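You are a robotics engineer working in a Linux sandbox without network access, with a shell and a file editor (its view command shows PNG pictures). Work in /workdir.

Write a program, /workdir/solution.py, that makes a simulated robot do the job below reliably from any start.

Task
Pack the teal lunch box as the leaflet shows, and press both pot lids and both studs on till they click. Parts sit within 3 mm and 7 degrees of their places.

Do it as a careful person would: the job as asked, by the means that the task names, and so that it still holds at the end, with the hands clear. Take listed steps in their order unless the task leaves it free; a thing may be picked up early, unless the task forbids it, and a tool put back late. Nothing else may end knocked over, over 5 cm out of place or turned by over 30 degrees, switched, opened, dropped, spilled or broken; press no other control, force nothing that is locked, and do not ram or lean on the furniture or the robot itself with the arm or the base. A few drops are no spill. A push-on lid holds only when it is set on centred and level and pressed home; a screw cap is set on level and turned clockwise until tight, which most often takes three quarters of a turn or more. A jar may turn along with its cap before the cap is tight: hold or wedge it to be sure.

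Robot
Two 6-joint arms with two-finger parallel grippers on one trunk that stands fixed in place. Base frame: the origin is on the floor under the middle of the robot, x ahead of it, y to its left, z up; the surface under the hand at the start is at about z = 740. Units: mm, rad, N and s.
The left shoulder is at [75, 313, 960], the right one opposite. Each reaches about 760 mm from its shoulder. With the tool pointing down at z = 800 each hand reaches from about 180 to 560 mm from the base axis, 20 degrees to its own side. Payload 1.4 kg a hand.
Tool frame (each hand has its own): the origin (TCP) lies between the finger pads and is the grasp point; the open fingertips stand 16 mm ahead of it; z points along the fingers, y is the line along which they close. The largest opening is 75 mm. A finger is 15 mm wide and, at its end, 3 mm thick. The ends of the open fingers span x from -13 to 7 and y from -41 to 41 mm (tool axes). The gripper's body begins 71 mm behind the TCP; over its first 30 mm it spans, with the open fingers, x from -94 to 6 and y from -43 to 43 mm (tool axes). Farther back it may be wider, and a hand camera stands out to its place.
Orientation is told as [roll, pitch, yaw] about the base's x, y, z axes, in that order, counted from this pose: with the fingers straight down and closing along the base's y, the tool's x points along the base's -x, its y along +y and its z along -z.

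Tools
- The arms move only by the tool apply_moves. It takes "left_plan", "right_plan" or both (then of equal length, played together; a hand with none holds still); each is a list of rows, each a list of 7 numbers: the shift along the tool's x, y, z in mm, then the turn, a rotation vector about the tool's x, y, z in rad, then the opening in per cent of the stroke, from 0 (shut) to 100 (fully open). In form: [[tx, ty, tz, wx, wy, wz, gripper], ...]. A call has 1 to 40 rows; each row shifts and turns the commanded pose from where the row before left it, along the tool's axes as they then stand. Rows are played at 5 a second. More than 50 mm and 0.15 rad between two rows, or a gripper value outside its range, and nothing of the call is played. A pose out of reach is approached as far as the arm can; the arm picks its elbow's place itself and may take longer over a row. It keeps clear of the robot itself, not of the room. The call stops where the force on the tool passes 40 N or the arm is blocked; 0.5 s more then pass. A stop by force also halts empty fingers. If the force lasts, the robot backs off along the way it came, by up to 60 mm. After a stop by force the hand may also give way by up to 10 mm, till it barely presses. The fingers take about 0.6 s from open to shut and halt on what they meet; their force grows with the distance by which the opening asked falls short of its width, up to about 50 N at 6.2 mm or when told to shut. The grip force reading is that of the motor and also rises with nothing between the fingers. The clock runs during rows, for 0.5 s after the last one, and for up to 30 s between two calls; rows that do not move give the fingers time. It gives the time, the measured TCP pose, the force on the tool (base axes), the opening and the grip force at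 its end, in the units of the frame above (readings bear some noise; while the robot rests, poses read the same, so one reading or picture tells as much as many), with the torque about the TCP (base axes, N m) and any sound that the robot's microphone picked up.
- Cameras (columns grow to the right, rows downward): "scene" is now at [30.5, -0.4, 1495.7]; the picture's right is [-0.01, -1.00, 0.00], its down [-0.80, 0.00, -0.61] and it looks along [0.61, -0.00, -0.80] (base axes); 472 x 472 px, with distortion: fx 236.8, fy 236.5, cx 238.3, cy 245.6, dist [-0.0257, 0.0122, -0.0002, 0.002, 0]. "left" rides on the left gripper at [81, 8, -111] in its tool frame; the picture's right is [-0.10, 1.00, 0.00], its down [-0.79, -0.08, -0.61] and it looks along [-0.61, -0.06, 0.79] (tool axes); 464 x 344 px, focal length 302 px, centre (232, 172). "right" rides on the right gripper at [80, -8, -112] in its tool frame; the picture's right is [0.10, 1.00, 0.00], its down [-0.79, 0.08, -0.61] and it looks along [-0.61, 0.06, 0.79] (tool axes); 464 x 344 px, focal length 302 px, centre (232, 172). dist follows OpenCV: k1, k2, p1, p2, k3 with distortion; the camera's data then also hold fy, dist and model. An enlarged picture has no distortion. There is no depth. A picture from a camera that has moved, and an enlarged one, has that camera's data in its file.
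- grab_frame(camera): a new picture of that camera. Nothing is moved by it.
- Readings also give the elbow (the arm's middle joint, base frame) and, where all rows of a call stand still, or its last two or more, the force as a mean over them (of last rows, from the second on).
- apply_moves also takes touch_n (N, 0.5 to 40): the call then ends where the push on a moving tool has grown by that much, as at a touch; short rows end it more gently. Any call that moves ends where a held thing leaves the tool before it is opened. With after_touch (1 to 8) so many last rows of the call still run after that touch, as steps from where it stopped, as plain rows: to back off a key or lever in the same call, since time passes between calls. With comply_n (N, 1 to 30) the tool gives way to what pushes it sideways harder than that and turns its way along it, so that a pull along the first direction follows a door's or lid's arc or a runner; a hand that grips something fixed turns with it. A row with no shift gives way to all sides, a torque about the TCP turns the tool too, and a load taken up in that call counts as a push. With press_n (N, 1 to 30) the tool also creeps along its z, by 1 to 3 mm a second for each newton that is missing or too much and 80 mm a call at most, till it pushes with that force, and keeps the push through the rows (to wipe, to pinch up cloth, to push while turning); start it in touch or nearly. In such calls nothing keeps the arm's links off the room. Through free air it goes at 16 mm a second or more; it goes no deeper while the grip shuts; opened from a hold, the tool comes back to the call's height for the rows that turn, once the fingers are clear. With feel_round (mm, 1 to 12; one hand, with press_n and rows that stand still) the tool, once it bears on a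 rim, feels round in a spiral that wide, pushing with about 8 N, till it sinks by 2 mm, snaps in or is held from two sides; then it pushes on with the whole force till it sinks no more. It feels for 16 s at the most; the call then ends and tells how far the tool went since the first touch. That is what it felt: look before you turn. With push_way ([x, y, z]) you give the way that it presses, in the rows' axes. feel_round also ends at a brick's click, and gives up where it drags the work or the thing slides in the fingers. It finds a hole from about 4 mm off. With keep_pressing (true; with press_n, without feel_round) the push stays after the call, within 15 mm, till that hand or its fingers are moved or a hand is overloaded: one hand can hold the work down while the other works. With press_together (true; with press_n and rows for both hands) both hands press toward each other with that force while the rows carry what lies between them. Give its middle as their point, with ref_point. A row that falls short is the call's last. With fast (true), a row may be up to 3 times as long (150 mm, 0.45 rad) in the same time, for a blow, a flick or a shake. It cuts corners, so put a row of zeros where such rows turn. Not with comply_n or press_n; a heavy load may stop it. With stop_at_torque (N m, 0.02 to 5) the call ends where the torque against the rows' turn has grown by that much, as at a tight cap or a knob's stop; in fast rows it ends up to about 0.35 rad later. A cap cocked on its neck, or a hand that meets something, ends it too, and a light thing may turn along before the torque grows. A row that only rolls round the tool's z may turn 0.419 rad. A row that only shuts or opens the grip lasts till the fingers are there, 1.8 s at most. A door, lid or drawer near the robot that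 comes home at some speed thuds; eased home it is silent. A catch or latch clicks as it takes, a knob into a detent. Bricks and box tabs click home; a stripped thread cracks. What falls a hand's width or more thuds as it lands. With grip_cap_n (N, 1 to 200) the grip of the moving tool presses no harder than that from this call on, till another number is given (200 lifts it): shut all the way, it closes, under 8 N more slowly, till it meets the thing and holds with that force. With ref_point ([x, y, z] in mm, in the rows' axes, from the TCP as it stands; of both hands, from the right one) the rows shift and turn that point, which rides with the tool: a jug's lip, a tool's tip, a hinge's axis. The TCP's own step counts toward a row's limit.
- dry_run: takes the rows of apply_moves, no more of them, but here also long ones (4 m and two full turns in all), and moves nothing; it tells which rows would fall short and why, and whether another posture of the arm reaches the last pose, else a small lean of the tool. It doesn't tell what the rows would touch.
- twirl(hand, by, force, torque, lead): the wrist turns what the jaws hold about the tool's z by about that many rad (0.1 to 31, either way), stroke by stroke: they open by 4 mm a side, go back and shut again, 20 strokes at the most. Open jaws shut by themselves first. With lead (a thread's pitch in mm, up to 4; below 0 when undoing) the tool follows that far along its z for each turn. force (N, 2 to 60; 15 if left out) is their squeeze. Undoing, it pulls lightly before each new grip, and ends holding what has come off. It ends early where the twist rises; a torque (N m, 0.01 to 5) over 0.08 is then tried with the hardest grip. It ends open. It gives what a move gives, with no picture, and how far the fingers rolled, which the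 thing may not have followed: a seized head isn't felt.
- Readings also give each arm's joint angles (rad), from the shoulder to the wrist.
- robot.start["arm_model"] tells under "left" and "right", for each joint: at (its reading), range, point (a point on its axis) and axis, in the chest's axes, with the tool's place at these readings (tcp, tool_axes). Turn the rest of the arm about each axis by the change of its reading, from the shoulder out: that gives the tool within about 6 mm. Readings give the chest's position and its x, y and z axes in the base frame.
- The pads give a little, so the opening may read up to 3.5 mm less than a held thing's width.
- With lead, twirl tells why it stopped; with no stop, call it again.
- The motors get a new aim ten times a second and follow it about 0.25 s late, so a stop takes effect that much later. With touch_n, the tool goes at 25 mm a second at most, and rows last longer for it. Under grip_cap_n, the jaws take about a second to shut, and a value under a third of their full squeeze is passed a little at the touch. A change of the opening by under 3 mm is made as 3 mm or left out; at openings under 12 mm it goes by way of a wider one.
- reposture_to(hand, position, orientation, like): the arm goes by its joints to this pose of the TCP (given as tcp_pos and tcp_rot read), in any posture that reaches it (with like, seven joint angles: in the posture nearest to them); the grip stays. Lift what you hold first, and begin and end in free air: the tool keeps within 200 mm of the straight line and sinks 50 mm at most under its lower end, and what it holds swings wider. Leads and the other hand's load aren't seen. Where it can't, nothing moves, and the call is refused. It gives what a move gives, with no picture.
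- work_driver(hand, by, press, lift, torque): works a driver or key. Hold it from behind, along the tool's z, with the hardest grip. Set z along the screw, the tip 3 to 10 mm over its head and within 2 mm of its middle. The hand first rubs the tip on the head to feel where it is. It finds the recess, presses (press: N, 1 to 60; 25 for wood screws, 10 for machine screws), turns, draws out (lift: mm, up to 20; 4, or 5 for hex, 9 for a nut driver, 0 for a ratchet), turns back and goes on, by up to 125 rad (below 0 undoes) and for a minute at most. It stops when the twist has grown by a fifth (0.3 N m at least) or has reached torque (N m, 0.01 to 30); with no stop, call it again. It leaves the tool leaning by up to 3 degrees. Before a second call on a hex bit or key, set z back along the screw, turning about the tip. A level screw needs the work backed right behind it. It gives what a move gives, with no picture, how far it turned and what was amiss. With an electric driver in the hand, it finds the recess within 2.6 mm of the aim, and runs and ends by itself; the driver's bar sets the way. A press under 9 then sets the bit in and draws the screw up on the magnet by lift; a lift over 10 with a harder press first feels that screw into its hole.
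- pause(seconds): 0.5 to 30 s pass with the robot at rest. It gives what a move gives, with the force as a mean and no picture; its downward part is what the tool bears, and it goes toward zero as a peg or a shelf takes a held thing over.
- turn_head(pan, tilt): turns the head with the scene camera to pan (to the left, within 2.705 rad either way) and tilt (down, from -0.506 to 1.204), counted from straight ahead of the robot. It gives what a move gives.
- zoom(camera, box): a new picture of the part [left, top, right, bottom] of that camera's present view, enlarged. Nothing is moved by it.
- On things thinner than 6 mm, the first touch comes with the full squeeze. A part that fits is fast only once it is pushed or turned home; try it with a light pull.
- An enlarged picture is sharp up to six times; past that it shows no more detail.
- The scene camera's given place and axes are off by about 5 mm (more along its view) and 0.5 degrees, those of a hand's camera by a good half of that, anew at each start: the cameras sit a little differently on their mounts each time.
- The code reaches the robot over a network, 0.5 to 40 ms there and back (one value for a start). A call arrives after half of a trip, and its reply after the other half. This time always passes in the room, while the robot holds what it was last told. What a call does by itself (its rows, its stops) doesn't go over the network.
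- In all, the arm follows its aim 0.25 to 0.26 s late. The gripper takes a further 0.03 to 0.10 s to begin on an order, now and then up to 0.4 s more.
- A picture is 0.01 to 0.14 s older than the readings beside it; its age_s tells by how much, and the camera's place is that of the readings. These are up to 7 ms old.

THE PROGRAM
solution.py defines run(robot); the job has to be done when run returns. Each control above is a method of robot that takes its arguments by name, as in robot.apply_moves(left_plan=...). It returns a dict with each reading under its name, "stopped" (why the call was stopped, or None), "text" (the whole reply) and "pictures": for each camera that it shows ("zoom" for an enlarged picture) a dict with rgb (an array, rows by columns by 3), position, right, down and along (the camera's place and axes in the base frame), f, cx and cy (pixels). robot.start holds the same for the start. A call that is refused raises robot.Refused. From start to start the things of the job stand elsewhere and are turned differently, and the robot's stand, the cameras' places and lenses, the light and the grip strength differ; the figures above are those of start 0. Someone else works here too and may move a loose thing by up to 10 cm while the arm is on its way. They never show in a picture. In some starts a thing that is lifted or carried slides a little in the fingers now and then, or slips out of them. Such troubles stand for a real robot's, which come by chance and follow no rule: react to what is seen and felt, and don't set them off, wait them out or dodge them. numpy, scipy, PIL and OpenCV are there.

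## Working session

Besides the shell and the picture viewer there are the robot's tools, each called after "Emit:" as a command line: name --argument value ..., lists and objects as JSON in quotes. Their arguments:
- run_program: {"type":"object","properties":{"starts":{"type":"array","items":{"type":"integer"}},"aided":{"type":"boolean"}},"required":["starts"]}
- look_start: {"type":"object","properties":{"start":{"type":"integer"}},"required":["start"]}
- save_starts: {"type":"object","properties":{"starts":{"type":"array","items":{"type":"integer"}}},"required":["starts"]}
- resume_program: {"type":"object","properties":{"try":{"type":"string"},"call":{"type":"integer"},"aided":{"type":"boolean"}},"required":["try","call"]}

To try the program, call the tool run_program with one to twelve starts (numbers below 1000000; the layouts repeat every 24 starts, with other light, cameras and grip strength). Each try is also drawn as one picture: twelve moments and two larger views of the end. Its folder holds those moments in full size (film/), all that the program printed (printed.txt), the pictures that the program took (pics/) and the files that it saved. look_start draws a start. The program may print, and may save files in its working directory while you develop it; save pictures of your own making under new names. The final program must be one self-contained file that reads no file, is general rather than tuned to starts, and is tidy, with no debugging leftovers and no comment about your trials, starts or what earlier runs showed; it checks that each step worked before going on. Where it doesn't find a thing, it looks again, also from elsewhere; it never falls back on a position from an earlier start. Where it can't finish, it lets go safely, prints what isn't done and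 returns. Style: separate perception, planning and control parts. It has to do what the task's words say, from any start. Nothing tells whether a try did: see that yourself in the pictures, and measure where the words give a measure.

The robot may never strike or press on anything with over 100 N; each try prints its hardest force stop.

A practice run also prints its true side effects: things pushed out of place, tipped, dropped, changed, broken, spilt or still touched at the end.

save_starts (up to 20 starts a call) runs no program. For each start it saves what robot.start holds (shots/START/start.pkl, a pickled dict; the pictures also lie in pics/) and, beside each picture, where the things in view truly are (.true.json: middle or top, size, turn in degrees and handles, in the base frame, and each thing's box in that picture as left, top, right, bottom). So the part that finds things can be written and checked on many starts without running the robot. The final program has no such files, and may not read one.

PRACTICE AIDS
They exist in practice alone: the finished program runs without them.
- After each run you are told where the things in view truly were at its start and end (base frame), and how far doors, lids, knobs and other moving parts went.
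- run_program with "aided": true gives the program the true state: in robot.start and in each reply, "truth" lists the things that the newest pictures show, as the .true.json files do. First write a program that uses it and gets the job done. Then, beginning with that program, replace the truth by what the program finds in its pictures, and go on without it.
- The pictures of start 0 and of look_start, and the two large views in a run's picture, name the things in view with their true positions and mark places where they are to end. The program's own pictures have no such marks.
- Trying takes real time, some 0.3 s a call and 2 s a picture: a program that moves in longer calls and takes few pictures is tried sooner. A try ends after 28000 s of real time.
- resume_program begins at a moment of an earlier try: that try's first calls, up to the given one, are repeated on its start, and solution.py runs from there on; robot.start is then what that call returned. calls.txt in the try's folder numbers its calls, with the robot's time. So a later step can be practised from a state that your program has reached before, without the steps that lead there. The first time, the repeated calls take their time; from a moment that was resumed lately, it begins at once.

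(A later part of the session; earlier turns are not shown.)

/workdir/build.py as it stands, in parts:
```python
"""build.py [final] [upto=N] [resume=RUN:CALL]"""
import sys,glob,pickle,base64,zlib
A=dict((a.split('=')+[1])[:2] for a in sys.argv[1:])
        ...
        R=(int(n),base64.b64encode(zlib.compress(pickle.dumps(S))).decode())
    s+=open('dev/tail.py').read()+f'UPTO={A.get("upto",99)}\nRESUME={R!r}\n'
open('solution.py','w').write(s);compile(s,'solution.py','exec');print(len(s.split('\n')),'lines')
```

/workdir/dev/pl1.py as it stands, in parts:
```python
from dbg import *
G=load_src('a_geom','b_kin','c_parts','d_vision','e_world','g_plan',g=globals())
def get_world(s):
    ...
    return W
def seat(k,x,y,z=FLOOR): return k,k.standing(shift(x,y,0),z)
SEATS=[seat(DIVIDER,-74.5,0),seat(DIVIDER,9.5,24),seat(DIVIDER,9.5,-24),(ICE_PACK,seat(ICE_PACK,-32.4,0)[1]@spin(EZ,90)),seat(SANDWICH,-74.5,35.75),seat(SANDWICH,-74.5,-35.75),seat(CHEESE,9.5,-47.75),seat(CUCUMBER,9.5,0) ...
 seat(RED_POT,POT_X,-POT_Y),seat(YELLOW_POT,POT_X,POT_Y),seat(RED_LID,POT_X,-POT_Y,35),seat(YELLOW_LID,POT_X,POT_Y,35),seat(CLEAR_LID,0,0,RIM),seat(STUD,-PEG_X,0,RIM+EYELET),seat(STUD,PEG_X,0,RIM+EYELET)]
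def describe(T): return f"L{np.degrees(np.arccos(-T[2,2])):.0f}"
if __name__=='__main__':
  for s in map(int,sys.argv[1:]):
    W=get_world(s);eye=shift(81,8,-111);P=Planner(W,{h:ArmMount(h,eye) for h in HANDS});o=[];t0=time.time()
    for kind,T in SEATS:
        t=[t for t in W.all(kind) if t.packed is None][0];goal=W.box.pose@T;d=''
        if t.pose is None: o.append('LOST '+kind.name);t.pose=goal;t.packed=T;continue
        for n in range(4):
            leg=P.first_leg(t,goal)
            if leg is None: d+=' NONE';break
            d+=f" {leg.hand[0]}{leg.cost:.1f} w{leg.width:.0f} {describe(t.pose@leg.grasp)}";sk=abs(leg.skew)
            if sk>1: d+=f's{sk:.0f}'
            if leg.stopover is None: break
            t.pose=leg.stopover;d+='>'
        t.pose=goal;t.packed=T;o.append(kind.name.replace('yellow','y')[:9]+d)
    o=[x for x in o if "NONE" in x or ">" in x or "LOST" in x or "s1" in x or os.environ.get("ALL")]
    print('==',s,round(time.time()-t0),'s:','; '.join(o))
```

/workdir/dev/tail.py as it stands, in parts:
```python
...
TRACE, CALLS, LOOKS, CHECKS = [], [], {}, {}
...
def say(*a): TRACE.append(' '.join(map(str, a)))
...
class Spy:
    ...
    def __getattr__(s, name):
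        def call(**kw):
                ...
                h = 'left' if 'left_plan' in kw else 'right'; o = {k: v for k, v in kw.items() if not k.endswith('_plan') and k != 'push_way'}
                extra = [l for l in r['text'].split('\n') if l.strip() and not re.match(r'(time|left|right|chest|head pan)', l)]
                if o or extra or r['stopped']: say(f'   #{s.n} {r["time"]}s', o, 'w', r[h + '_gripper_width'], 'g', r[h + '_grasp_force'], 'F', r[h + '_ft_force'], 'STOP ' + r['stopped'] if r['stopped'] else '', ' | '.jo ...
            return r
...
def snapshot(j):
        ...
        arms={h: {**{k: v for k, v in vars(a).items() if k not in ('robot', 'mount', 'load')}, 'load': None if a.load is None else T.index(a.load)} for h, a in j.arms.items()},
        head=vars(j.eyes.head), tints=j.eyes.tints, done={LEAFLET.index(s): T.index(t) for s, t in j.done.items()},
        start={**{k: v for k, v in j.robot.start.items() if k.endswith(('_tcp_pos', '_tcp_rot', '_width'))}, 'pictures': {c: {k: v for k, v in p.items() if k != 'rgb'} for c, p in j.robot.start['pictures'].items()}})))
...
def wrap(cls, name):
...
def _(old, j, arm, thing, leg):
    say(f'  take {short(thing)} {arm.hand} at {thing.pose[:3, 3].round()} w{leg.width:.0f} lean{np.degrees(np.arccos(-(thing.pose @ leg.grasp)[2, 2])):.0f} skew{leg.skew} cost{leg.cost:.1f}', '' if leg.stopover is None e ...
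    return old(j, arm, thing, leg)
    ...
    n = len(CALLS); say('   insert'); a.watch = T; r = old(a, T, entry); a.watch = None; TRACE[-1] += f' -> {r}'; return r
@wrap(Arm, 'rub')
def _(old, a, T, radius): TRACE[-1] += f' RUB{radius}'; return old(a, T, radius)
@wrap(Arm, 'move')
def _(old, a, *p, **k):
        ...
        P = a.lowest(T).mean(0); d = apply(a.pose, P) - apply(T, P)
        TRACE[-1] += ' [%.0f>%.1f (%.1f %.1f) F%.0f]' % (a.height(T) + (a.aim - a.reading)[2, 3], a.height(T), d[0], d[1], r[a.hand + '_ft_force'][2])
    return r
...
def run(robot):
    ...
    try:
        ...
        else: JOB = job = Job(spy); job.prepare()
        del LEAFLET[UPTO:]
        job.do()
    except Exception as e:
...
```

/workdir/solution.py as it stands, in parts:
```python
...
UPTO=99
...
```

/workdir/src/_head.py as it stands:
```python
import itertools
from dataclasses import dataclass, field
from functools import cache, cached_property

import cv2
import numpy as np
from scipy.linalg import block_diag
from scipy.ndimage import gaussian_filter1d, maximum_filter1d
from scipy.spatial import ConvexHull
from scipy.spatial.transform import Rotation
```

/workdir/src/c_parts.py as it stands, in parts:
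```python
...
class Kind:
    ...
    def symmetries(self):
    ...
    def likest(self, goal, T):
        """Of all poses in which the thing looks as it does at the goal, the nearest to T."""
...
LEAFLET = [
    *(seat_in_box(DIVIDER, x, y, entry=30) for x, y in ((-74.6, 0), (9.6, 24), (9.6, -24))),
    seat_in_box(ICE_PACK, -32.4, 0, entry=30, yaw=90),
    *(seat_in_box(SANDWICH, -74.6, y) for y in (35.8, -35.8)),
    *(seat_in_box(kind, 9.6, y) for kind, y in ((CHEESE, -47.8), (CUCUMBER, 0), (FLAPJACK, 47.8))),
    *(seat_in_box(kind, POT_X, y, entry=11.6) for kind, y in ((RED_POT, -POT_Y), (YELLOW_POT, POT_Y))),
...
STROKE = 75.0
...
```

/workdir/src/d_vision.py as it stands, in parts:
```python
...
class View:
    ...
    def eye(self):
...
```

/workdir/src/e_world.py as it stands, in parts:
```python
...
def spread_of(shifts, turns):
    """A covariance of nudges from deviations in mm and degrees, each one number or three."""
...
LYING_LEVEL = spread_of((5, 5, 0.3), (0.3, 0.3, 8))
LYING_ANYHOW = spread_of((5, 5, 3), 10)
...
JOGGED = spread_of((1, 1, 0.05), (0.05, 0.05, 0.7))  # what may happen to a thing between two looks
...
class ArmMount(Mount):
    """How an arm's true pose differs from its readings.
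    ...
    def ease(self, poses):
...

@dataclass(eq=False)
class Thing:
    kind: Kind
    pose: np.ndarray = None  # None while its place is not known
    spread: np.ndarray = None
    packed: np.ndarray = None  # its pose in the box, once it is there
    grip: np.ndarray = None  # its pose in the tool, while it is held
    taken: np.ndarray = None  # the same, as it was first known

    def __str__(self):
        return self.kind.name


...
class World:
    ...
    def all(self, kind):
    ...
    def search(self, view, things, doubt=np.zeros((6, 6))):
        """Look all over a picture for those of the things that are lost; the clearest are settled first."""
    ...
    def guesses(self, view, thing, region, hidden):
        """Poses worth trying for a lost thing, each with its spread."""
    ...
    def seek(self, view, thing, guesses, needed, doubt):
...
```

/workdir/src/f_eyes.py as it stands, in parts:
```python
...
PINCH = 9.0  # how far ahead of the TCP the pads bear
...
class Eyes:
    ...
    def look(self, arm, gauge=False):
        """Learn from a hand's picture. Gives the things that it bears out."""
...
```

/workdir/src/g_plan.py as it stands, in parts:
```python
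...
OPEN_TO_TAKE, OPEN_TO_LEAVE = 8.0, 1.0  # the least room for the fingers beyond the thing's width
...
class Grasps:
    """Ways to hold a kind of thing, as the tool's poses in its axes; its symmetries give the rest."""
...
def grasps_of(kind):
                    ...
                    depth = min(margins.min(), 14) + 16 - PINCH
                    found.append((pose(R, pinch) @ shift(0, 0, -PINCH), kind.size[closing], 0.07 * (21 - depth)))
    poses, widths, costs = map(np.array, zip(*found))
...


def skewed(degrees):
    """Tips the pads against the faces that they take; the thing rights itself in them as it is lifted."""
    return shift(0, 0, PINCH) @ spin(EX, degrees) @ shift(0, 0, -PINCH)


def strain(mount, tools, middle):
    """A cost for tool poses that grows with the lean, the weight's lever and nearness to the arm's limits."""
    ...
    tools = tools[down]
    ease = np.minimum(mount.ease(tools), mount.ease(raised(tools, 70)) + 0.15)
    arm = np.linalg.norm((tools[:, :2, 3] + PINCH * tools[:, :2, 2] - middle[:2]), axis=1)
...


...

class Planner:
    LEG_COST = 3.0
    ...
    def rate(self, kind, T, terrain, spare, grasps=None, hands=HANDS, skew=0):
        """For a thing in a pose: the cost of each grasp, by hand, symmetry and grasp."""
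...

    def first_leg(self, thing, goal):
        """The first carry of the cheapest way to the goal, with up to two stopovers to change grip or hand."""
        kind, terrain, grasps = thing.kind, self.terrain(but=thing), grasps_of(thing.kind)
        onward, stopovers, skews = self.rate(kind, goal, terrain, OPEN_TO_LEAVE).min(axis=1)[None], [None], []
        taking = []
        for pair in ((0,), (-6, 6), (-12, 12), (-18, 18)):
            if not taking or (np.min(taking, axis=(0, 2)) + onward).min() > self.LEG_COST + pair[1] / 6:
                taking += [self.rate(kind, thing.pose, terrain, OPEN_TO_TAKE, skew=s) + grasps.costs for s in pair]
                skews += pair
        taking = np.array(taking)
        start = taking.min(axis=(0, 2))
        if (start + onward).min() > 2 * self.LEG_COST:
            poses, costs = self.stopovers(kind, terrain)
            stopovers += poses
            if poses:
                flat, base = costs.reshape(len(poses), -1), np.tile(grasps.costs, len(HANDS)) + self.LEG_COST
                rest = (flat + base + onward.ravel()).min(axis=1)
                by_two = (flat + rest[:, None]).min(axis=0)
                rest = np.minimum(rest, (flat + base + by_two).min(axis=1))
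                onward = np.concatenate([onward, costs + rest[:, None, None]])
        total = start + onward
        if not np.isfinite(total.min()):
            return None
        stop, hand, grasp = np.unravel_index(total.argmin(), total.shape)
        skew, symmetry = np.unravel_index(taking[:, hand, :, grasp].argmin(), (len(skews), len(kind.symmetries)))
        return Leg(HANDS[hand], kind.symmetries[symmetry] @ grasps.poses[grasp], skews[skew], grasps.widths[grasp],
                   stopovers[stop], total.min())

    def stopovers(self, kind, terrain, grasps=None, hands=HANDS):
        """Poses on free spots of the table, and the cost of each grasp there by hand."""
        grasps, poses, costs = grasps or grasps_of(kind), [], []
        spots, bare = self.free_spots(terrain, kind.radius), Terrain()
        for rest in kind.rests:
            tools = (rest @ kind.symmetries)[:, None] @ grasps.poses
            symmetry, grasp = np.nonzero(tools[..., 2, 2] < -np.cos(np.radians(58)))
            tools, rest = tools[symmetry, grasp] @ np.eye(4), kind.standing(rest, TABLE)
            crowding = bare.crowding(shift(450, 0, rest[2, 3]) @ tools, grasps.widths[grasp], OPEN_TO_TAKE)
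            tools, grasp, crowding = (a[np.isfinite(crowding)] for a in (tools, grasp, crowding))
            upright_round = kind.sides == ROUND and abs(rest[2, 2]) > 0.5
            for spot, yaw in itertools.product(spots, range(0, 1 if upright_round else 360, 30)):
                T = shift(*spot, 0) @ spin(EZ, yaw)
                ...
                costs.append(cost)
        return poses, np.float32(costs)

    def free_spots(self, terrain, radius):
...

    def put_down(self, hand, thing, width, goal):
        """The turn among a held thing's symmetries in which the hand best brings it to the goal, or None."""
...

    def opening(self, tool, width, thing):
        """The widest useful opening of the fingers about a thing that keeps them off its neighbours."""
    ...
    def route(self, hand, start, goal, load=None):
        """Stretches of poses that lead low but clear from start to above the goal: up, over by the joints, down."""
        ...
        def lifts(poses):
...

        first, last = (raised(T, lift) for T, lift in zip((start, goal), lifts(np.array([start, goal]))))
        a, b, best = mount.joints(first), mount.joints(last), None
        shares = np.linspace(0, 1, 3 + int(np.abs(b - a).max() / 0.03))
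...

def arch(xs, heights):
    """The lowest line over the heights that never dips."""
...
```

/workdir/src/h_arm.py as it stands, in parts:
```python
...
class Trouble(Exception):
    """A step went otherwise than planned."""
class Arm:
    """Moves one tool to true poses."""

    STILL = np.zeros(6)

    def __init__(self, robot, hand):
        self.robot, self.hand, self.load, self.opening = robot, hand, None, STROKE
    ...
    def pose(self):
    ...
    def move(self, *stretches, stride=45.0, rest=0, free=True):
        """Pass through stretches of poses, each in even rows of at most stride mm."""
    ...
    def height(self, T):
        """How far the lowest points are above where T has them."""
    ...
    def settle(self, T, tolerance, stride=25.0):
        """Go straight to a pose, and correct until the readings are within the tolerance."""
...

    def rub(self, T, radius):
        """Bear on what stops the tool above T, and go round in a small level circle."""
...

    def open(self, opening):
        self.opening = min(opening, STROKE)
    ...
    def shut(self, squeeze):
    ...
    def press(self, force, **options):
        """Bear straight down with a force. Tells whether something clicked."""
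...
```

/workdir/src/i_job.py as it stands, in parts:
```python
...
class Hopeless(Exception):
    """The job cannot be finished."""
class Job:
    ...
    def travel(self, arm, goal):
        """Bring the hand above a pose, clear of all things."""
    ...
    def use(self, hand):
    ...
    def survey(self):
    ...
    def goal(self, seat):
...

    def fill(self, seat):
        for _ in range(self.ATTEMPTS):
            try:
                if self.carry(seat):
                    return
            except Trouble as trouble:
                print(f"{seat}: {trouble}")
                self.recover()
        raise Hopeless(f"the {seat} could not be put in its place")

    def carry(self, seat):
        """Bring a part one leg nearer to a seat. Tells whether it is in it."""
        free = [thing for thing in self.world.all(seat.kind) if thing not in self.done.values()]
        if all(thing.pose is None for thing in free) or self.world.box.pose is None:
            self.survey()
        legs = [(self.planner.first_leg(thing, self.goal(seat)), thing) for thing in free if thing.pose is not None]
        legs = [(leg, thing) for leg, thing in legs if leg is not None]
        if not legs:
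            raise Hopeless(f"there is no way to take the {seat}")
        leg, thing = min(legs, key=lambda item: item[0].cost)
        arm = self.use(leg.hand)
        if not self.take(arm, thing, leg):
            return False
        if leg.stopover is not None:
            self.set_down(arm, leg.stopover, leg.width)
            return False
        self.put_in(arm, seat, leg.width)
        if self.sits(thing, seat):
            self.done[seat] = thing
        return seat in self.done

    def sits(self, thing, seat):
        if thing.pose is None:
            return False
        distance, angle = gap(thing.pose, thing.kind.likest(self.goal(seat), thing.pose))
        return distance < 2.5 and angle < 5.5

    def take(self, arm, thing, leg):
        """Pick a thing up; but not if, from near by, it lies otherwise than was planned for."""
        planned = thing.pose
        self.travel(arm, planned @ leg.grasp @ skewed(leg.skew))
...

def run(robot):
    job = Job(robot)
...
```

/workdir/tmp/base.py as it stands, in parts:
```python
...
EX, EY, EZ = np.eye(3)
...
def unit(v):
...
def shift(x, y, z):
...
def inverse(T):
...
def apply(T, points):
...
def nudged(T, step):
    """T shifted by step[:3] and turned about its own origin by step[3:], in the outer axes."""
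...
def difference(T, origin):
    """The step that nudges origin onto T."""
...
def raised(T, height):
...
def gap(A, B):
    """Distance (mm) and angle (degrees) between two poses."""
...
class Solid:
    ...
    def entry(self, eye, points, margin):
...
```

View /workdir/tmp/a.png

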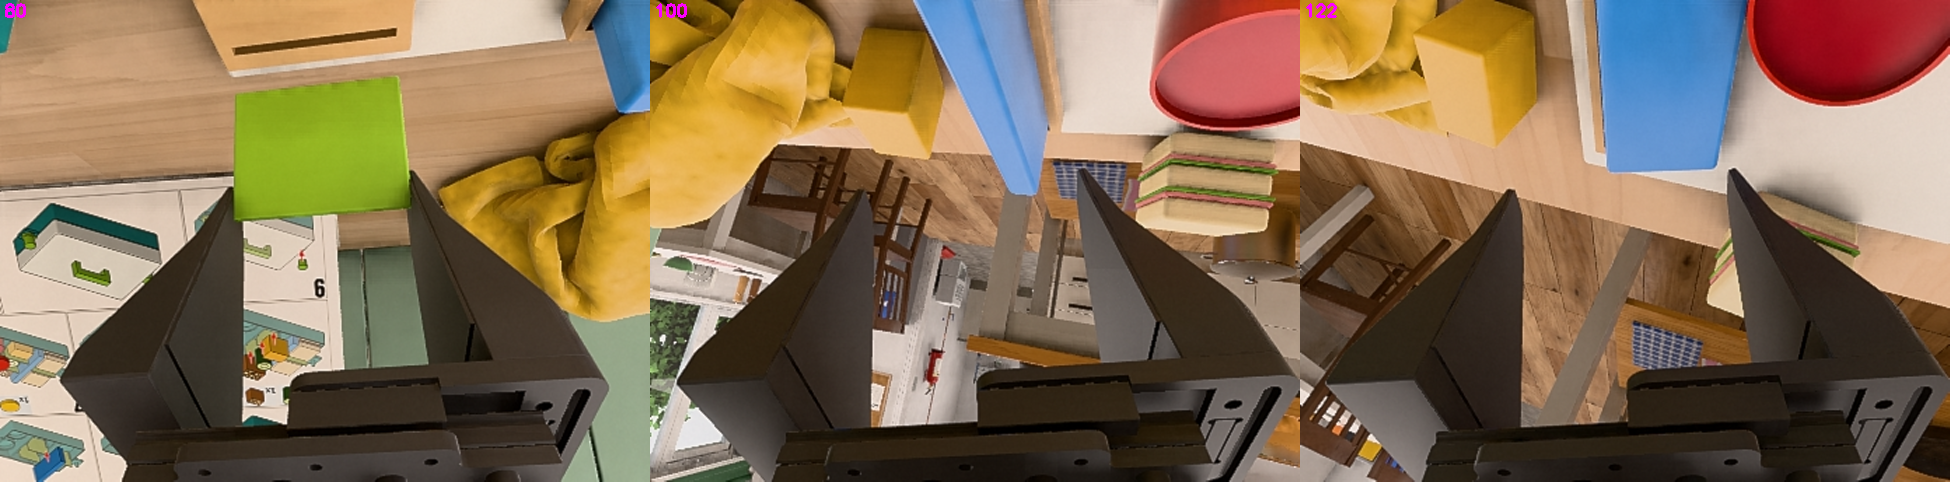

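```bash
cd /workdir && python3 - <<'E'
s=open('src/g_plan.py').read()
s=s.replace('''                    found.append((pose(R, pinch) @ shift(0, 0, -PINCH), kind.size[closing], 0.07 * (21 - depth)))''',
'''                    edge_on = kind.size[closing] < 6  # the camera cannot tell how a plate sits that is held by its faces
                    found.append((pose(R, pinch) @ shift(0, 0, -PINCH), kind.size[closing],
                                  0.07 * (21 - depth) + 4.0 * edge_on))''')
s=s.replace("mount.ease(raised(tools, 70)) + 0.15)","mount.ease(raised(tools, 70)) + 0.4)")
old=s[s.index('@dataclass(eq=False)\nclass Leg'):s.index('class Planner')]
s=s.replace(old,'''@dataclass(eq=False)
class Leg:
    """One carry: the hand, its pose in the thing's axes, and whether it goes right to the goal."""
    hand: str
    grasp: np.ndarray
    skew: float
    width: float
    direct: bool
    cost: float


''')
old=s[s.index('    def first_leg('):s.index('    def stopovers(')]
s=s.replace(old,'''    def first_leg(self, thing, goal):
        """The first carry of the cheapest way to the goal, with up to two stopovers to change grip or hand."""
        kind, terrain, grasps = thing.kind, self.terrain(but=thing), grasps_of(thing.kind)
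        onward, skews, taking = self.rate(kind, goal, terrain, OPEN_TO_LEAVE).min(axis=1)[None], [], []
        for size in range(0, 25, 4):
            if not taking or (np.min(taking, axis=(0, 2)) + onward).min() > 2.0 + 0.25 * size:
                for skew in {size, -size}:
                    taking.append(self.rate(kind, thing.pose, terrain, OPEN_TO_TAKE + 0.4 * size, skew=skew)
                                  + grasps.costs * (1 + size / 3))
                    skews.append(skew)
        taking = np.array(taking)
        start = taking.min(axis=(0, 2))
        if (start + onward).min() > start.min() + self.LEG_COST + 1:
            _, costs, rest = self.ways_on(kind, terrain, onward)
            onward = np.concatenate([onward, costs + rest[:, None, None]])
        total = start + onward
        if not np.isfinite(total.min()):
            return None
        stop, hand, grasp = np.unravel_index(total.argmin(), total.shape)
        skew, symmetry = np.unravel_index(taking[:, hand, :, grasp].argmin(), (len(skews), len(kind.symmetries)))
        return Leg(HANDS[hand], kind.symmetries[symmetry] @ grasps.poses[grasp], skews[skew], grasps.widths[grasp],
                   stop == 0, total.min())

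    def ways_on(self, kind, terrain, at_goal):
        """The stopovers, the cost of each grasp at each, and the cost of the rest of the way from each."""
        poses, costs = self.stopovers(kind, terrain)
        flat = costs.reshape(len(poses), at_goal.size)
        taking = flat + np.tile(grasps_of(kind).costs, len(HANDS)) + self.LEG_COST
        rest = (taking + at_goal.ravel()).min(axis=1)
        by_another = (flat + rest[:, None]).min(axis=0, initial=np.inf)
        return poses, costs, np.minimum(rest, (taking + by_another).min(axis=1))

    def stopover(self, hand, thing, goal=None):
        """The best free place for a held thing on its way to the goal, or None."""
        kind, terrain = thing.kind, self.terrain()
        poses, costs = self.stopovers(kind, terrain, held(thing), [hand])
        if goal is not None:
            costs = costs.ravel() + self.ways_on(kind, terrain, self.rate(kind, goal, terrain, OPEN_TO_LEAVE).min(1))[2]
        return poses[costs.argmin()] if np.isfinite(costs).any() else None

''')
s=s.replace("        return poses, np.float32(costs)\n","        return poses, np.float32(costs).reshape(len(poses), len(hands), len(grasps.costs))\n")
old=s[s.index('    def put_down('):s.index('    def opening(')]
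s=s.replace(old,'''    def put_down(self, hand, thing, goal):
        """The goal in that turn among a held thing's symmetries which suits the hand best, or None."""
        costs = self.rate(thing.kind, goal, self.terrain(), OPEN_TO_LEAVE, held(thing), [hand]).ravel()
        return goal @ thing.kind.symmetries[costs.argmin()] if np.isfinite(costs.min()) else None

''')
s=s.replace('''def skewed(degrees):
    """Tips the pads against the faces that they take; the thing rights itself in them as it is lifted."""''','''def held(thing):
    """The one grasp in which a thing is held."""
    return Grasps(inverse(thing.grip)[None], np.array([thing.width]), np.zeros(1))


def skewed(degrees):
    """Tips the pads against the faces that they take, for more reach; the thing turns to meet them."""''')
s=s.replace('''        first, last = (raised(T, lift) for T, lift in zip((start, goal), lifts(np.array([start, goal]))))
''','''        first, last = (within_reach(mount, raised(T, lift)) for T, lift in zip((start, goal), lifts([start, goal])))
''')
s=s.replace('''def arch(xs, heights):''','''def within_reach(mount, T):
    """T, drawn a little towards the arm's base if it is too far for the arm."""
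    inward = unit((mount.kinematics.base - T[:3, 3]) * (1, 1, 0))
    return next((near for step in range(0, 25, 3) if mount.ease(near := shift(*inward * step) @ T) > -0.1), T)


def arch(xs, heights):''')
open('src/g_plan.py','w').write(s)

s=open('src/e_world.py').read()
s=s.replace('''    taken: np.ndarray = None  # the same, as it was first known
''','''    taken: np.ndarray = None  # the same, as it was first known
    width: float = 0.0  # between the fingers
''')
open('src/e_world.py','w').write(s)

s=open('src/h_arm.py').read()
old=s[s.index('    def rub('):s.index('    def open(')]
s=s.replace(old,'''    def lower(self, T, level, entry):
        """Go down from a level over T, in short steps about the entry. Tells whether nothing stopped the load."""
        while level > -2:
            step = min(4 if level > entry - 10 else 11, level + 2)
            level -= step
            self.move([raised(T, level)], stride=step / 1.9, free=False)
            if self.height(T) > max(level + 5.5, 3.5):
                return False
        return self.height(T) < 3.5

    def insert(self, T, entry):
        """Lower a close-fitting load to T; where it lands on an edge, try a little aside. Tells whether it is down."""
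        for x, y, yaw in self.ASIDES:
            middle = (T @ self.load.grip)
            aside = nudged(middle, np.r_[middle[:3, :2] @ (x, y), 0, 0, np.radians(yaw)]) @ inverse(self.load.grip)
            level = self.height(T)
            if (x, y, yaw) != self.ASIDES[0]:
                self.move([raised(aside, level + 3)], stride=6, free=False)
            if self.lower(aside, level, entry):
                return True
        return False

''')
s=s.replace('''    STILL = np.zeros(6)
''','''    STILL = np.zeros(6)
    ASIDES = ((0, 0, 0), (0.7, 0.9, 0), (-0.7, -0.9, 0), (-0.7, 0.6, 0.6), (0.7, -0.6, -0.6), (0, 1.8, 0), (0, -1.8, 0))
''')
open('src/h_arm.py','w').write(s)

s=open('src/i_job.py').read()
old=s[s.index('    def fill(self'):s.index('def run(robot)')]
s=s.replace(old,'''    def fill(self, seat):
        for _ in range(self.ATTEMPTS):
            try:
                if self.carry(seat):
                    return
            except Trouble as trouble:
                print(f"{seat}: {trouble}")
                self.recover()
        raise Hopeless(f"the {seat} could not be put in its place")

    def carry(self, seat):
        """Bring a part one leg nearer to a seat. Tells whether it is in it."""
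        arm, direct = next((arm for arm in self.arms.values() if arm.load is not None), None), True
        if arm is None:
            thing, leg = self.choose(seat)
            arm, direct = self.use(leg.hand), leg.direct
            if not self.take(arm, thing, leg):
                return False
        thing = arm.load
        turned = self.planner.put_down(arm.hand, thing, self.goal(seat)) if direct else None
        if turned is None:
            self.set_down(arm, self.goal(seat))
            return False
        self.put_in(arm, seat, turned)
        if self.sits(thing, seat):
            self.done[seat] = thing
        return seat in self.done

    def choose(self, seat):
        """The part that is best taken for a seat, and how."""
        free = [thing for thing in self.world.all(seat.kind) if thing not in self.done.values()]
        if all(thing.pose is None for thing in free) or self.world.box.pose is None:
            self.survey()
        legs = [(thing, self.planner.first_leg(thing, self.goal(seat))) for thing in free if thing.pose is not None]
        legs = [(thing, leg) for thing, leg in legs if leg is not None]
        if not legs:
            raise Hopeless(f"there is no way to take the {seat}")
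        return min(legs, key=lambda item: item[1].cost)

    def sits(self, thing, seat):
        if thing.pose is None:
            return False
        distance, angle = gap(thing.pose, thing.kind.likest(self.goal(seat), thing.pose))
        return distance < 2.5 and angle < 5.5

    def take(self, arm, thing, leg):
        """Pick a thing up; but not if, from near by, it lies otherwise than was planned for."""
        planned = thing.pose
        self.travel(arm, planned @ leg.grasp @ skewed(leg.skew))
        if thing not in self.eyes.look(arm):
            self.find(arm, thing, [(planned, LYING_LEVEL)])
            return False
        distance, angle = gap(thing.pose, planned)
        if distance > 10 or angle > 10:
            return False
        target = thing.pose @ leg.grasp @ skewed(leg.skew)
        arm.opening = self.planner.opening(target, leg.width + 0.4 * abs(leg.skew), thing)
        arm.settle(within_reach(arm.mount, raised(target, arm.height(target) - 8)), 2.0)
        arm.move([target], stride=12)
        arm.settle(target, 1.5)
        slip = difference(inverse(thing.pose @ leg.grasp) @ arm.pose @ skewed(-leg.skew), np.eye(4))
        grip = inverse(leg.grasp @ nudged(np.eye(4), slip * (1, 0, 1, 0, 1, 0)))
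        arm.shut(thing.kind.squeeze)
        if leg.skew:
            arm.move([tipped(thing, arm.pose, grip)], stride=4, free=False)
        if not leg.width - 5.5 < arm.width < leg.width + 3 + 0.3 * abs(leg.skew):
            raise Trouble("the fingers did not close on it")
        thing.grip = thing.taken = grip
        thing.packed, thing.width, arm.load = None, leg.width, thing
        up = (arm.pose @ grip @ inverse(thing.pose))[:3, 2]
        arm.move([shift(*12 * up) @ arm.pose], stride=6)
        self.rise(arm)
        if thing not in self.eyes.look(arm):
            raise Trouble("it is not seen in the fingers")
        return True

    def rise(self, arm):
        arm.move(self.planner.route(arm.hand, arm.pose, arm.pose, arm.load)[0], stride=18)

    def find(self, arm, thing, guesses):
        """Look for a thing that the last picture did not bear out: in that picture, then from farther off."""
        spot = guesses[0][0][:3, 3]
        for distance in (None, 260):
            thing.pose = thing.packed = None
            if distance:
                viewpoint = self.planner.viewpoint(arm.hand, spot, distance)
                if viewpoint is None:
                    return
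                self.travel(arm, viewpoint)
                self.eyes.look(arm)
            self.world.seek(self.eyes.last, thing, guesses, 0.55, JOGGED)
            self.world.search(self.eyes.last, [thing])
            if thing.pose is not None:
                return

    def bring(self, arm, goal):
        """Carry the load above a goal."""
        self.travel(arm, goal @ inverse(arm.load.grip))
        self.watch(arm)

    def watch(self, arm):
        if arm.load not in self.eyes.look(arm):
            raise Trouble("it is no longer seen in the fingers")

    def set_down(self, arm, goal=None):
        """Put the load on a free spot of the table, where it is best taken anew for the goal."""
        spot = self.planner.stopover(arm.hand, arm.load, goal)
        spot = None if spot is None else self.planner.put_down(arm.hand, arm.load, spot)
        if spot is None:
            raise Hopeless(f"there is no place to set the {arm.load} down")
        self.bring(arm, spot)
        target = spot @ inverse(arm.load.grip)
        arm.settle(raised(target, 8), 2.0)
        arm.move([raised(target, 0.5)], stride=4, free=False)
        self.let_go(arm)

    def put_in(self, arm, seat, turned):
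        thing = arm.load

        def target(height=0.0):
            return raised(thing.kind.likest(self.goal(seat), turned) @ inverse(thing.grip), height)

        self.bring(arm, turned)
        arm.settle(target(arm.height(target()) - 6), 2.0)
        above = seat.entry + 5 if seat.entry else 36
        for _ in range(4):
            arm.move([target(above)], stride=12)
            self.watch(arm)
            arm.settle(target(above), 1.5)
            if not seat.entry:
                arm.move([target(1.0)], stride=8, free=False)
                break
            if arm.insert(target(seat.snap), seat.entry - seat.snap):
                break
        if seat.snap:
            arm.press(25)
        self.let_go(arm, seat)

    def let_go(self, arm, seat=None):
        """Open the fingers, rise, and see how the thing lies."""
        thing = arm.load
        left_at = arm.pose @ thing.grip
        thing.pose, thing.spread = left_at, spread_of(2, 3)
        arm.open(self.planner.opening(arm.pose, thing.width, thing))
        thing.grip = arm.load = None
        self.rise(arm)
        arm.open(STROKE)
        if thing not in self.eyes.look(arm):
            places = [left_at] if seat is None else [thing.kind.likest(self.goal(seat), left_at), left_at]
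            self.find(arm, thing, [(T, LYING_ANYHOW) for T in places])
        if seat is not None and thing.pose is not None:
            thing.packed = inverse(self.world.box.pose) @ thing.pose

    def recover(self):
        """Get both hands clear of all things, and empty unless they hold their load well."""
        for arm in self.arms.values():
            if arm.load is not None and arm.width < arm.load.width - 5.5:
                arm.load.pose = arm.load.grip = None
                arm.load = None
            if arm.load is None and not arm.opening:
                arm.open(arm.width + 10)
            self.rise(arm)


''')
open('src/i_job.py','w').write(s)
s=open('src/g_plan.py').read()
s=s.replace('''def strain(''','''def tipped(thing, tool, grip):
    """The tool shifted so that a thing in skewed pads can tip over its foot to meet them."""
    pinch = apply(tool, PINCH * EZ)
    foot = np.r_[pinch[:2], apply(thing.pose, thing.kind.corners)[:, 2].min()]
    return shift(*(foot - apply(tool @ grip @ inverse(thing.pose), foot)) * (1, 1, 0)) @ tool


def strain(''')
open('src/g_plan.py','w').write(s)
s=open('dev/tail.py').read()
s=s.replace("'' if leg.stopover is None else f'via {leg.stopover[:3, 3].round()}')","'' if leg.direct else 'VIA')")
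s=s.replace('''@wrap(Arm, 'rub')
def _(old, a, T, radius): TRACE[-1] += f' RUB{radius}'; return old(a, T, radius)
''','''@wrap(Arm, 'lower')
def _(old, a, *p):
    r = old(a, *p); TRACE[-1] += '' if r else ' X'; return r
@wrap(Planner, 'stopover')
def _(old, p, *a):
    r = old(p, *a); say('  stopover', None if r is None else r[:3, 3].round()); return r
''')
s=s.replace("        del LEAFLET[UPTO:]\n","        job.done.update({s: Thing(s.kind) for k, s in enumerate(LEAFLET) if s not in job.done and (k >= UPTO or ONLY and k not in ONLY)})\n")
s=s.replace("for s, t in j.done.items()},","for s, t in j.done.items() if t in T},")
s=s.replace("' [%.0f>%.1f (%.1f %.1f) F%.0f]' % (a.height(T) + (a.aim - a.reading)[2, 3], a.height(T), d[0], d[1], r[a.hand + '_ft_force'][2])","' %.0f>%.1f(%.1f,%.1f)F%.0f' % (a.height(T) + (a.aim - a.reading)[2, 3], a.height(T), d[0], d[1], r[a.hand + '_ft_force'][2])")
s=s.replace("extra = [l for l in r['text'].split('\\n') if l.strip() and not re.match(r'(time|left|right|chest|head pan)', l)]","extra = [l for l in r['text'].split('\\n') if l.strip() and not re.match(r'(time|left|right|chest|head pan)', l) and l != r['stopped']]")
open('dev/tail.py','w').write(s)
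s=open('build.py').read()
s=s.replace("""\\nRESUME=""","""\\nONLY=[{A.get("only","")}]\\nRESUME=""")
open('build.py','w').write(s)
s=open('dev/pl1.py').read()
s=s[:s.index('def seat(k')]+'''def describe(T): return f"L{np.degrees(np.arccos(-T[2,2])):.0f}"
if __name__=='__main__':
  for s in map(int,sys.argv[1:]):
    W=get_world(s);eye=shift(81,8,-111);P=Planner(W,{h:ArmMount(h,eye) for h in HANDS});o=[];t0=time.time()
    for i,seat in enumerate(LEAFLET):
        kind=seat.kind;t=[t for t in W.all(kind) if t.packed is None][0];goal=W.all(seat.base)[0].pose@seat.pose;d='';T=inverse(W.box.pose)@goal
        if os.environ.get('ONLY') and str(i) not in os.environ['ONLY'].split(','): t.pose=goal;t.packed=T;continue
        if t.pose is None: o.append('LOST '+kind.name);t.pose=goal;t.packed=T;continue
        for n in range(4):
            leg=P.first_leg(t,goal)
            if leg is None: d+=f' NONE at {t.pose[:3,3].round()}';break
            d+=f" {leg.hand[0]}{leg.cost:.1f} w{leg.width:.0f} {describe(t.pose@leg.grasp)}";sk=abs(leg.skew)
            if sk>1: d+=f's{sk:.0f}'
            if os.environ.get('ONLY'): d+=f' p{apply(leg.grasp,PINCH*EZ).round()}'
            if leg.direct: break
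            t.grip=inverse(leg.grasp);t.width=leg.width;t.pose=P.stopover(leg.hand,t,goal);t.grip=None;d+='>'
            if t.pose is None: d+='NOSTOP';break
        t.pose=goal;t.packed=T;o.append(kind.name.replace('yellow','y')[:9]+d)
    o=[x for x in o if "NO" in x or ">" in x or "LOST" in x or re.search(r's\\d',x) or os.environ.get("ALL") or os.environ.get('ONLY')]
    print('==',s,round(time.time()-t0),'s:','; '.join(o),flush=True)
'''
s=s.replace("from dbg import *","from dbg import *\nimport re").replace("'e_world','g_plan'","'e_world','f_eyes','g_plan'")
open('dev/pl1.py','w').write(s)
E
cd dev; export OMP_NUM_THREADS=1 OPENBLAS_NUM_THREADS=1; (ONLY=3 python3 pl1.py 0 1 2 3 4 5 > ../tmp/o1.txt 2>&1 &  ONLY=3 python3 pl1.py 6 7 8 9 10 11 > ../tmp/o2.txt 2>&1; wait); cat ../tmp/o1.txt ../tmp/o2.txt
```

```text
== 0 1 s: ice pack l6.4 w15 L29s12 p[40.  0. 15.]
== 1 0 s: ice pack l3.0 w15 L22 p[-12.  -0.  15.]
== 2 0 s: ice pack l9.4 w15 L30s24 p[-40.   0.  15.]
== 3 0 s: ice pack l3.1 w15 L15 p[40. -0. 15.]
== 4 0 s: ice pack l8.4 w15 L45s16 p[-40.   0.  15.]
== 5 0 s: ice pack NONE at [689. 460. 750.]
== 6 1 s: ice pack l8.1 w15 L15s20 p[-40.   0.  15.]
== 7 0 s: ice pack l7.3 w15 L45s12 p[-40.   0.  15.]
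== 8 0 s: ice pack l2.9 w15 L15 p[-40.   0.  15.]
== 9 1 s: ice pack l14.9 w50 L45 p[0. 3. 0.]> r5.0 w15 L38s4 p[-40.   0. -15.]
== 10 0 s: ice pack l2.9 w15 L15 p[-40.   0.  15.]
== 11 0 s: ice pack l6.9 w15 L15s16 p[40.  0. 15.]
```

```bash
cd /workdir
python3 build.py only=3,9,10,11,12,13,14,15
```

```text
1982 lines
```

Emit:
run_program --starts '[0,7]'

```text
start 0: the program ran to its end; ended at 392 s after 369 calls; force stops 0; side effects: none; picture: runs/014_start0/film.png
truly, at the start (base frame, mm): teal lunch box middle [513.0, 111.0, 765.0], turned -93.0 degrees; ice pack middle [618.0, 487.0, 775.0], turned -90.0 degrees; divider middle [546.0, 315.0, 775.0], turned -90.0 degrees; divider middle [581.0, 315.0, 775.0], turned -90.0 degrees; divider middle [616.0, 315.0, 775.0], turned -90.0 degrees; ham sandwich middle [531.0, 603.0, 769.0], turned 77.0 degrees; ham sandwich middle [368.0, 158.0, 763.0], turned -69.0 degrees; cheese block middle [685.0, 529.0, 762.0], turned 81.0 degrees; flapjack middle [458.0, 307.0, 771.0], turned -90.0 degrees; cucumber chunk middle [341.0, 349.0, 762.0], turned 36.0 degrees; red pot middle [542.0, 475.0, 771.0], turned -90.0 degrees; yellow pot middle [542.0, 393.0, 771.0], turned -90.0 degrees; clear lunch box lid middle [566.0, -203.0, 778.0], turned -90.0 degrees; red pot lid middle [452.0, -88.0, 756.0], turned -90.0 degrees; yellow pot lid middle [323.0, 53.0, 746.0], turned -1.0 degrees; press stud middle [373.0, -265.0, 750.0], turned -69.0 degrees
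truly, at the end (base frame, mm): teal lunch box middle [515.0, 109.0, 765.0], turned -93.0 degrees; ice pack middle [515.0, 142.0, 769.0], turned 177.0 degrees; divider middle [538.0, 313.0, 775.0], turned -91.0 degrees; divider middle [573.0, 313.0, 775.0], turned -91.0 degrees; divider middle [608.0, 312.0, 775.0], turned -91.0 degrees; ham sandwich middle [530.0, 603.0, 769.0], turned 77.0 degrees; ham sandwich middle [368.0, 158.0, 763.0], turned -69.0 degrees; cheese block middle [685.0, 529.0, 762.0], turned 81.0 degrees; flapjack middle [454.0, 306.0, 771.0], turned -91.0 degrees; cucumber chunk middle [341.0, 349.0, 762.0], turned 36.0 degrees; red pot middle [477.0, 36.0, 765.0], turned 40.0 degrees; yellow pot middle [546.0, 34.0, 765.0], turned 117.0 degrees; clear lunch box lid middle [566.0, -203.0, 778.0], turned -90.0 degrees; red pot lid middle [477.0, 36.0, 783.0], turned -76.0 degrees; yellow pot lid middle [546.0, 34.0, 783.0], turned -32.0 degrees; press stud middle [373.0, -265.0, 750.0], turned -69.0 degrees
Not done: Hopeless('there is no way to take the yellow pot lid')

start 7: the program ran to its end; ended at 144 s after 132 calls; force stops 0; side effects: none; picture: runs/014_start7/film.png
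truly, at the start (base frame, mm): teal lunch box middle [515.0, 112.0, 765.0], turned -90.0 degrees; ice pack middle [684.0, 435.0, 765.0], turned 74.0 degrees; divider middle [546.0, 315.0, 775.0], turned -90.0 degrees; divider middle [581.0, 315.0, 775.0], turned -90.0 degrees; divider middle [616.0, 315.0, 775.0], turned -90.0 degrees; ham sandwich middle [458.0, 545.0, 773.0], turned -90.0 degrees; ham sandwich middle [310.0, 148.0, 763.0], turned -104.0 degrees; cheese block middle [710.0, 291.0, 762.0], turned -82.0 degrees; flapjack middle [458.0, 307.0, 771.0], turned -90.0 degrees; cucumber chunk middle [438.0, 373.0, 772.0], turned 71.0 degrees; red pot middle [355.0, 510.0, 761.0], turned -107.0 degrees; yellow pot middle [542.0, 393.0, 771.0], turned -90.0 degrees; clear lunch box lid middle [566.0, -203.0, 778.0], turned -90.0 degrees; red pot lid middle [452.0, -88.0, 756.0], turned -90.0 degrees; yellow pot lid middle [245.0, -234.0, 746.0], turned -173.0 degrees; press stud middle [653.0, -15.0, 750.0], turned 130.0 degrees
truly, at the end (base frame, mm): teal lunch box middle [515.0, 112.0, 765.0], turned -90.0 degrees; ice pack middle [515.0, 144.0, 769.0], turned 0.0 degrees; ham sandwich middle [458.0, 545.0, 773.0], turned -90.0 degrees; ham sandwich middle [310.0, 148.0, 763.0], turned -104.0 degrees; red pot middle [480.0, 37.0, 765.0], turned 15.0 degrees; yellow pot middle [550.0, 38.0, 765.0], turned -60.0 degrees; clear lunch box lid middle [566.0, -203.0, 778.0], turned -90.0 degrees; red pot lid middle [452.0, -88.0, 756.0], turned -90.0 degrees; yellow pot lid middle [245.0, -234.0, 746.0], turned -173.0 degrees; press stud middle [653.0, -15.0, 750.0], turned 130.0 degrees; press stud middle [377.0, -277.0, 750.0], turned -177.0 degrees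; lid board middle [530.0, -203.0, 745.0], turned -90.0 degrees; leaflet middle [850.0, 107.0, 873.0], turned -89.0 degrees; food board middle [530.0, 427.0, 751.0], turned -90.0 degrees; checked napkin middle [798.0, -254.0, 762.0], its own corners [[887.0, -197.0, 741.0], [825.0, -305.0, 741.0], [819.0, -331.0, 741.0], [691.0, -135.0, 741.0]], 26% lying open
Not done: Hopeless('there is no way to take the red pot lid')
```

```bash
cd /workdir; cat > dev/tr.sh <<'E'
#!/bin/bash
# tr.sh RUN [width] : trace without looks that went well
grep -v "^  File\|^    \|^$" /workdir/runs/$1/trace.txt | awk '!/look#/ || /False/' | grep -v "grip_cap_n\|settle x" | tail -n +3 | cut -c1-${2:-300}
E
chmod +x dev/tr.sh; grep -v "^  File\|^    " runs/014_start0/trace.txt | tail -n +10 | cut -c1-330 | head -64; echo; dev/tr.sh 014_start7
```

```text
== 3 ice pack @24 t=41.7
  take icepac left at [616. 487. 775.] w15 lean37 skew16 cost5.1 
  look#26 l cam0.8/0.4 icepac:91 redpot:80 che:82 san1:73d2
   #30 49.4s {'grip_cap_n': 40.0} w 17.4 g 35.9 F [-5.9, -1.9, 2.7]  
  look#35 l held[True [ 0.1 -0.3  0.6 -0.7 -4.  -1.4]] cam1.2/0.4 redpot:77d2 che:79 san1:74
  look#37 l held[True [-0.7  0.1  0.1  0.1  0.6 -0. ]] cam3.4/0.8 lunbox:73d2 fooboa:48n34 div1:61 lidboa:77 div0:81
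  look#41 l held[True [-0.3 -0.1  0.5 -0.1 -0.1  0.2]] cam0.8/0.1 lunbox:73 div0:74
   insert 31>32.0(-0.9,0.8)F1 27>29.2(-0.5,-0.1)F0 23>27.1(0.5,0.1)F5 19>21.5(2.2,-0.7)F2 8>10.5(2.3,-1.3)F0 -2>1.8(2.7,-1.6)F5 -> True
  look#53 l cam0.4/0.0 lunbox:70 icepac:90d2 div0:78
  sits True [ 0.6  1.5  0.7 -1.4 -1.2 -0.6]
== 9 red pot @53 t=70.2
  take redpot left at [538. 474. 771.] w52 lean8 skew0 cost0.5 
  look#55 l cam1.2/0.3 fooboa:77d2 redpot:77 yelpot:87d2 che:79
   #60 80.0s {'grip_cap_n': 15.0} w 51.1 g 12.2 F [-2.0, -0.7, 2.1]  
  look#64 l held[True [-0.2  0.1  3.8  1.5 -1.3  0.4]] cam0.5/0.1 fooboa:72 yelpot:79
  look#66 l held[True [-0.9 -0.2  1.2 -1.7  2.  -0.4]] cam1.6/0.4 lunbox:83 icepac:77d4 lidboa:84d2 clelid:69 san0:72 redpotlid:74
  look#69 l held[True [ 0.8  0.  -1.1  2.1 -2.4  0.2]] cam0.5/0.2 lunbox:84 lidboa:88 san0:72
   settle x4 miss 1.6/1.5
   insert 12>14.3(-1.2,0.2)F-1 8>10.5(-0.7,-0.1)F0 4>6.3(-0.6,0.3)F-0 -0>3.9(-0.2,-0.4)F0 -2>3.1(-0.7,-0.5)F3 -> True
  look#82 l cam0.7/0.1 lunbox:79 redpot:83d2 lidboa:80 clelid:67 san0:77
  sits False [ 0.9 -0.6  1.4 -4.2 -4.3 -0. ]
== 9 red pot @82 t=99.0
  take redpot left at [471.  38. 766.] w52 lean2 skew0 cost0.7 
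  look#84 l cam0.7/0.1 lunbox:79 redpot:77 lidboa:72 san0:81 redpotlid:80
   #87 105.4s {'grip_cap_n': 15.0} w 50.8 g 11.9 F [-4.4, 2.4, 0.0]  
  look#91 l held[True [ 1.4 -0.4 -1.9  0.7  6.9  0.1]] cam0.5/0.0 lunbox:85 icepac:80 lidboa:80 clelid:69 san0:78 redpotlid:79 yelpotlid:90
  look#93 l held[True [ 0.   0.  -0.  -0.1  0.  -0.1]] cam0.2/0.0 lunbox:85 icepac:75 lidboa:79 clelid:69 san0:77 redpotlid:81 yelpotlid:89
  look#96 l held[True [ 0.5 -0.1 -0.6  2.2 -2.3  0.1]] cam0.6/0.0 lunbox:83 lidboa:82 san0:81 redpotlid:77d2 yelpotlid:87
   settle x4 miss 1.8/1.5
   insert 12>14.0(0.1,-1.4)F-0 8>11.6(-0.0,-0.7)F0 4>7.6(0.1,-0.8)F-0 -0>2.9(-0.1,-0.3)F1 -2>2.3(-0.3,-0.6)F2 -> True
  look#109 l cam0.5/0.1 lunbox:80 redpot:82d2 lidboa:84 clelid:67 san0:80 redpotlid:79d2
  sits False [ 0.6 -0.7  0.6 -4.  -4.3  0. ]
== 9 red pot @109 t=123.0
  take redpot left at [471.  38. 766.] w52 lean2 skew0 cost0.7 
  look#111 l cam0.4/0.1 lunbox:81 redpot:80 lidboa:66d2 san0:81 redpotlid:80
   #115 129.3s {'grip_cap_n': 15.0} w 50.8 g 13.6 F [-0.2, -0.7, 2.1]  
  look#119 l held[True [ 1.1 -0.3 -1.1  0.9  4.4 -0.4]] cam0.2/0.0 lunbox:84 icepac:79 lidboa:79 san0:81 redpotlid:80 yelpotlid:88
  look#121 l held[True [-0.  -0.   0.   0.1 -0.   0.1]] cam0.2/0.0 lunbox:84 icepac:79 lidboa:84 clelid:69 san0:75 redpotlid:87 yelpotlid:89
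  look#124 l held[True [-0.4 -0.2  0.4  1.6  0.   0.8]] cam0.2/0.0 lunbox:84 lidboa:77 san0:80 redpotlid:79 yelpotlid:86
   insert 11>12.7(1.7,-0.5)F-0 7>9.1(1.7,-0.1)F0 3>5.4(1.4,0.1)F0 -1>2.1(1.7,-0.2)F3 -2>2.1(1.7,-0.0)F5 -> True
  look#134 l cam0.4/0.1 lunbox:80 redpot:69d2 lidboa:80 clelid:67 san0:83 redpotlid:79
  sits False [ 1.5 -0.2  0.6 -3.6 -4.3  0. ]
== 9 red pot @134 t=144.9
  take redpot left at [472.  38. 766.] w52 lean2 skew0 cost0.7 
  look#136 l cam0.2/0.0 lunbox:76 redpot:78 lidboa:69 clelid:69 san0:84 redpotlid:80
   #141 152.0s {'grip_cap_n': 15.0} w 50.8 g 13.4 F [-0.1, -0.8, 0.4]  
  look#145 l held[True [ 0.4 -0.4 -2.1  1.3  3.7 -0.4]] cam0.2/0.0 lunbox:85 lidboa:72 clelid:64 san0:78 redpotlid:78 yelpotlid:91
  look#147 l held[True [ 0.1  0.1 -0.2 -0.1  0.  -0.2]] cam0.5/0.1 lunbox:90 lidboa:46n31 clelid:61 san0:76 redpotlid:83 yelpotlid:95
  look#150 l held[True [-0.2 -0.2  0.3  0.9 -0.1  0.6]] cam0.3/0.0 lunbox:85 lidboa:72 clelid:65 yelpotlid:94
   insert 12>11.9(-1.2,-0.3)F-0 8>6.8(-1.0,-0.2)F0 4>3.8(-0.6,0.0)F0 -0>2.0(-0.8,0.2)F3 -2>1.5(-0.2,1.1)F5 -> True
  look#160 l cam0.4/0.0 lunbox:82 redpot:80d3 lidboa:71 clelid:61 san0:75 redpotlid:85 yelpotlid:93
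  sits False [ 0.9 -1.   0.4 -2.6 -5.2  0. ]
== 9 red pot @160 t=167.5
  take redpot left at [470.  38. 765.] w52 lean3 skew0 cost0.7 
  look#162 l cam0.9/0.1 lunbox:79 redpot:75 lidboa:65 san0:81
   #166 174.6s {'grip_cap_n': 15.0} w 50.8 g 12.1 F [-0.6, 0.2, 1.3]  
  look#170 l held[True [ 1.5 -0.7 -1.4  1.2  4.  -0.1]] cam0.2/0.1 lunbox:87 icepac:79 lidboa:71 clelid:64 san0:77 redpotlid:80 yelpotlid:89
  look#172 l held[True [-0.2  0.1  0.2 -1.5  0.4 -0.4]] cam0.6/0.1 lunbox:89 lidboa:77 clelid:63 san0:73 redpotlid:83 yelpotlid:95
  look#175 l held[True [ 0.1 -0.3 -0.1  1.4 -0.3  0.2]] cam0.3/0.0 lunbox:85 lidboa:76 clelid:69 yelpotlid:94
   insert 11>12.9(-0.2,0.1)F-1 7>8.9(-0.6,-0.6)F1 3>5.9(-0.3,-0.8)F1 -1>1.9(-0.5,-0.6)F2 -2>1.6(0.2,0.4)F3 -> True
  look#186 l cam0.3/0.0 lunbox:82 redpot:76d3 lidboa:72d3 clelid:61 san0:79 redpotlid:84 yelpotlid:93
  sits False [ 0.8 -1.1  0.2 -2.9 -5.3  0. ]
== 9 red pot @186 t=191.5
  take redpot left at [470.  37. 765.] w52 lean13 skew0 cost0.7 

   lost: [] 9.4s
== 3 ice pack @27 t=42.9
  take icepac left at [687. 443. 765.] w15 lean38 skew16 cost7.2 
   insert 31>32.2(0.1,-0.4)F1 27>28.0(0.3,-0.5)F1 24>23.6(0.3,-0.6)F2 19>19.9(0.3,-0.9)F2 8>9.4(0.5,-1.3)F1 -2>0.7(2.0,-0.9)F7 -> True
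  sits True [ 0.8  2.1 -0.2 -0.1 -0.  -0. ]
== 9 red pot @56 t=69.6
  take redpot left at [357. 517. 761.] w52 lean0 skew0 cost0.4 
   insert 10>10.7(0.2,0.6)F-0 6>7.7(0.0,0.5)F-1 2>4.1(0.4,0.4)F-1 -2>1.4(0.7,0.6)F2 -2>1.6(0.3,0.0)F4 -> True
  sits False [-0.6  1.1  0.6  2.7  5.5 -0. ]
== 9 red pot @82 t=96.5
  take redpot left at [483.  46. 765.] w52 lean6 skew0 cost0.7 
   insert 11>12.7(0.5,0.6)F0 7>10.2(1.5,0.2)F-1 3>6.6(0.6,0.9)F2 -1>1.4(0.8,1.1)F1 -2>0.6(1.0,1.4)F2 -> True
  sits True [ 0.5 -0.7  2.   0.2  3.7  0. ]
== 10 yellow pot @107 t=117.3
  take yelpot left at [544. 399. 771.] w52 lean22 skew0 cost0.7 
   insert 13>15.5(1.4,0.4)F-0 9>11.2(1.6,0.4)F1 5>6.8(0.5,-0.3)F-0 1>3.2(0.6,-0.2)F-0 -2>-0.2(0.3,0.4)F-1 -> True
  sits True [-1.3 -0.1  0.9  1.4 -0.3 -0. ]
== 11 red pot lid @132 t=143.8
END   File "solution.py", line 1694, in fill
<run_path>.Hopeless: there is no way to take the red pot lid
time 143.8 cpu 15
```

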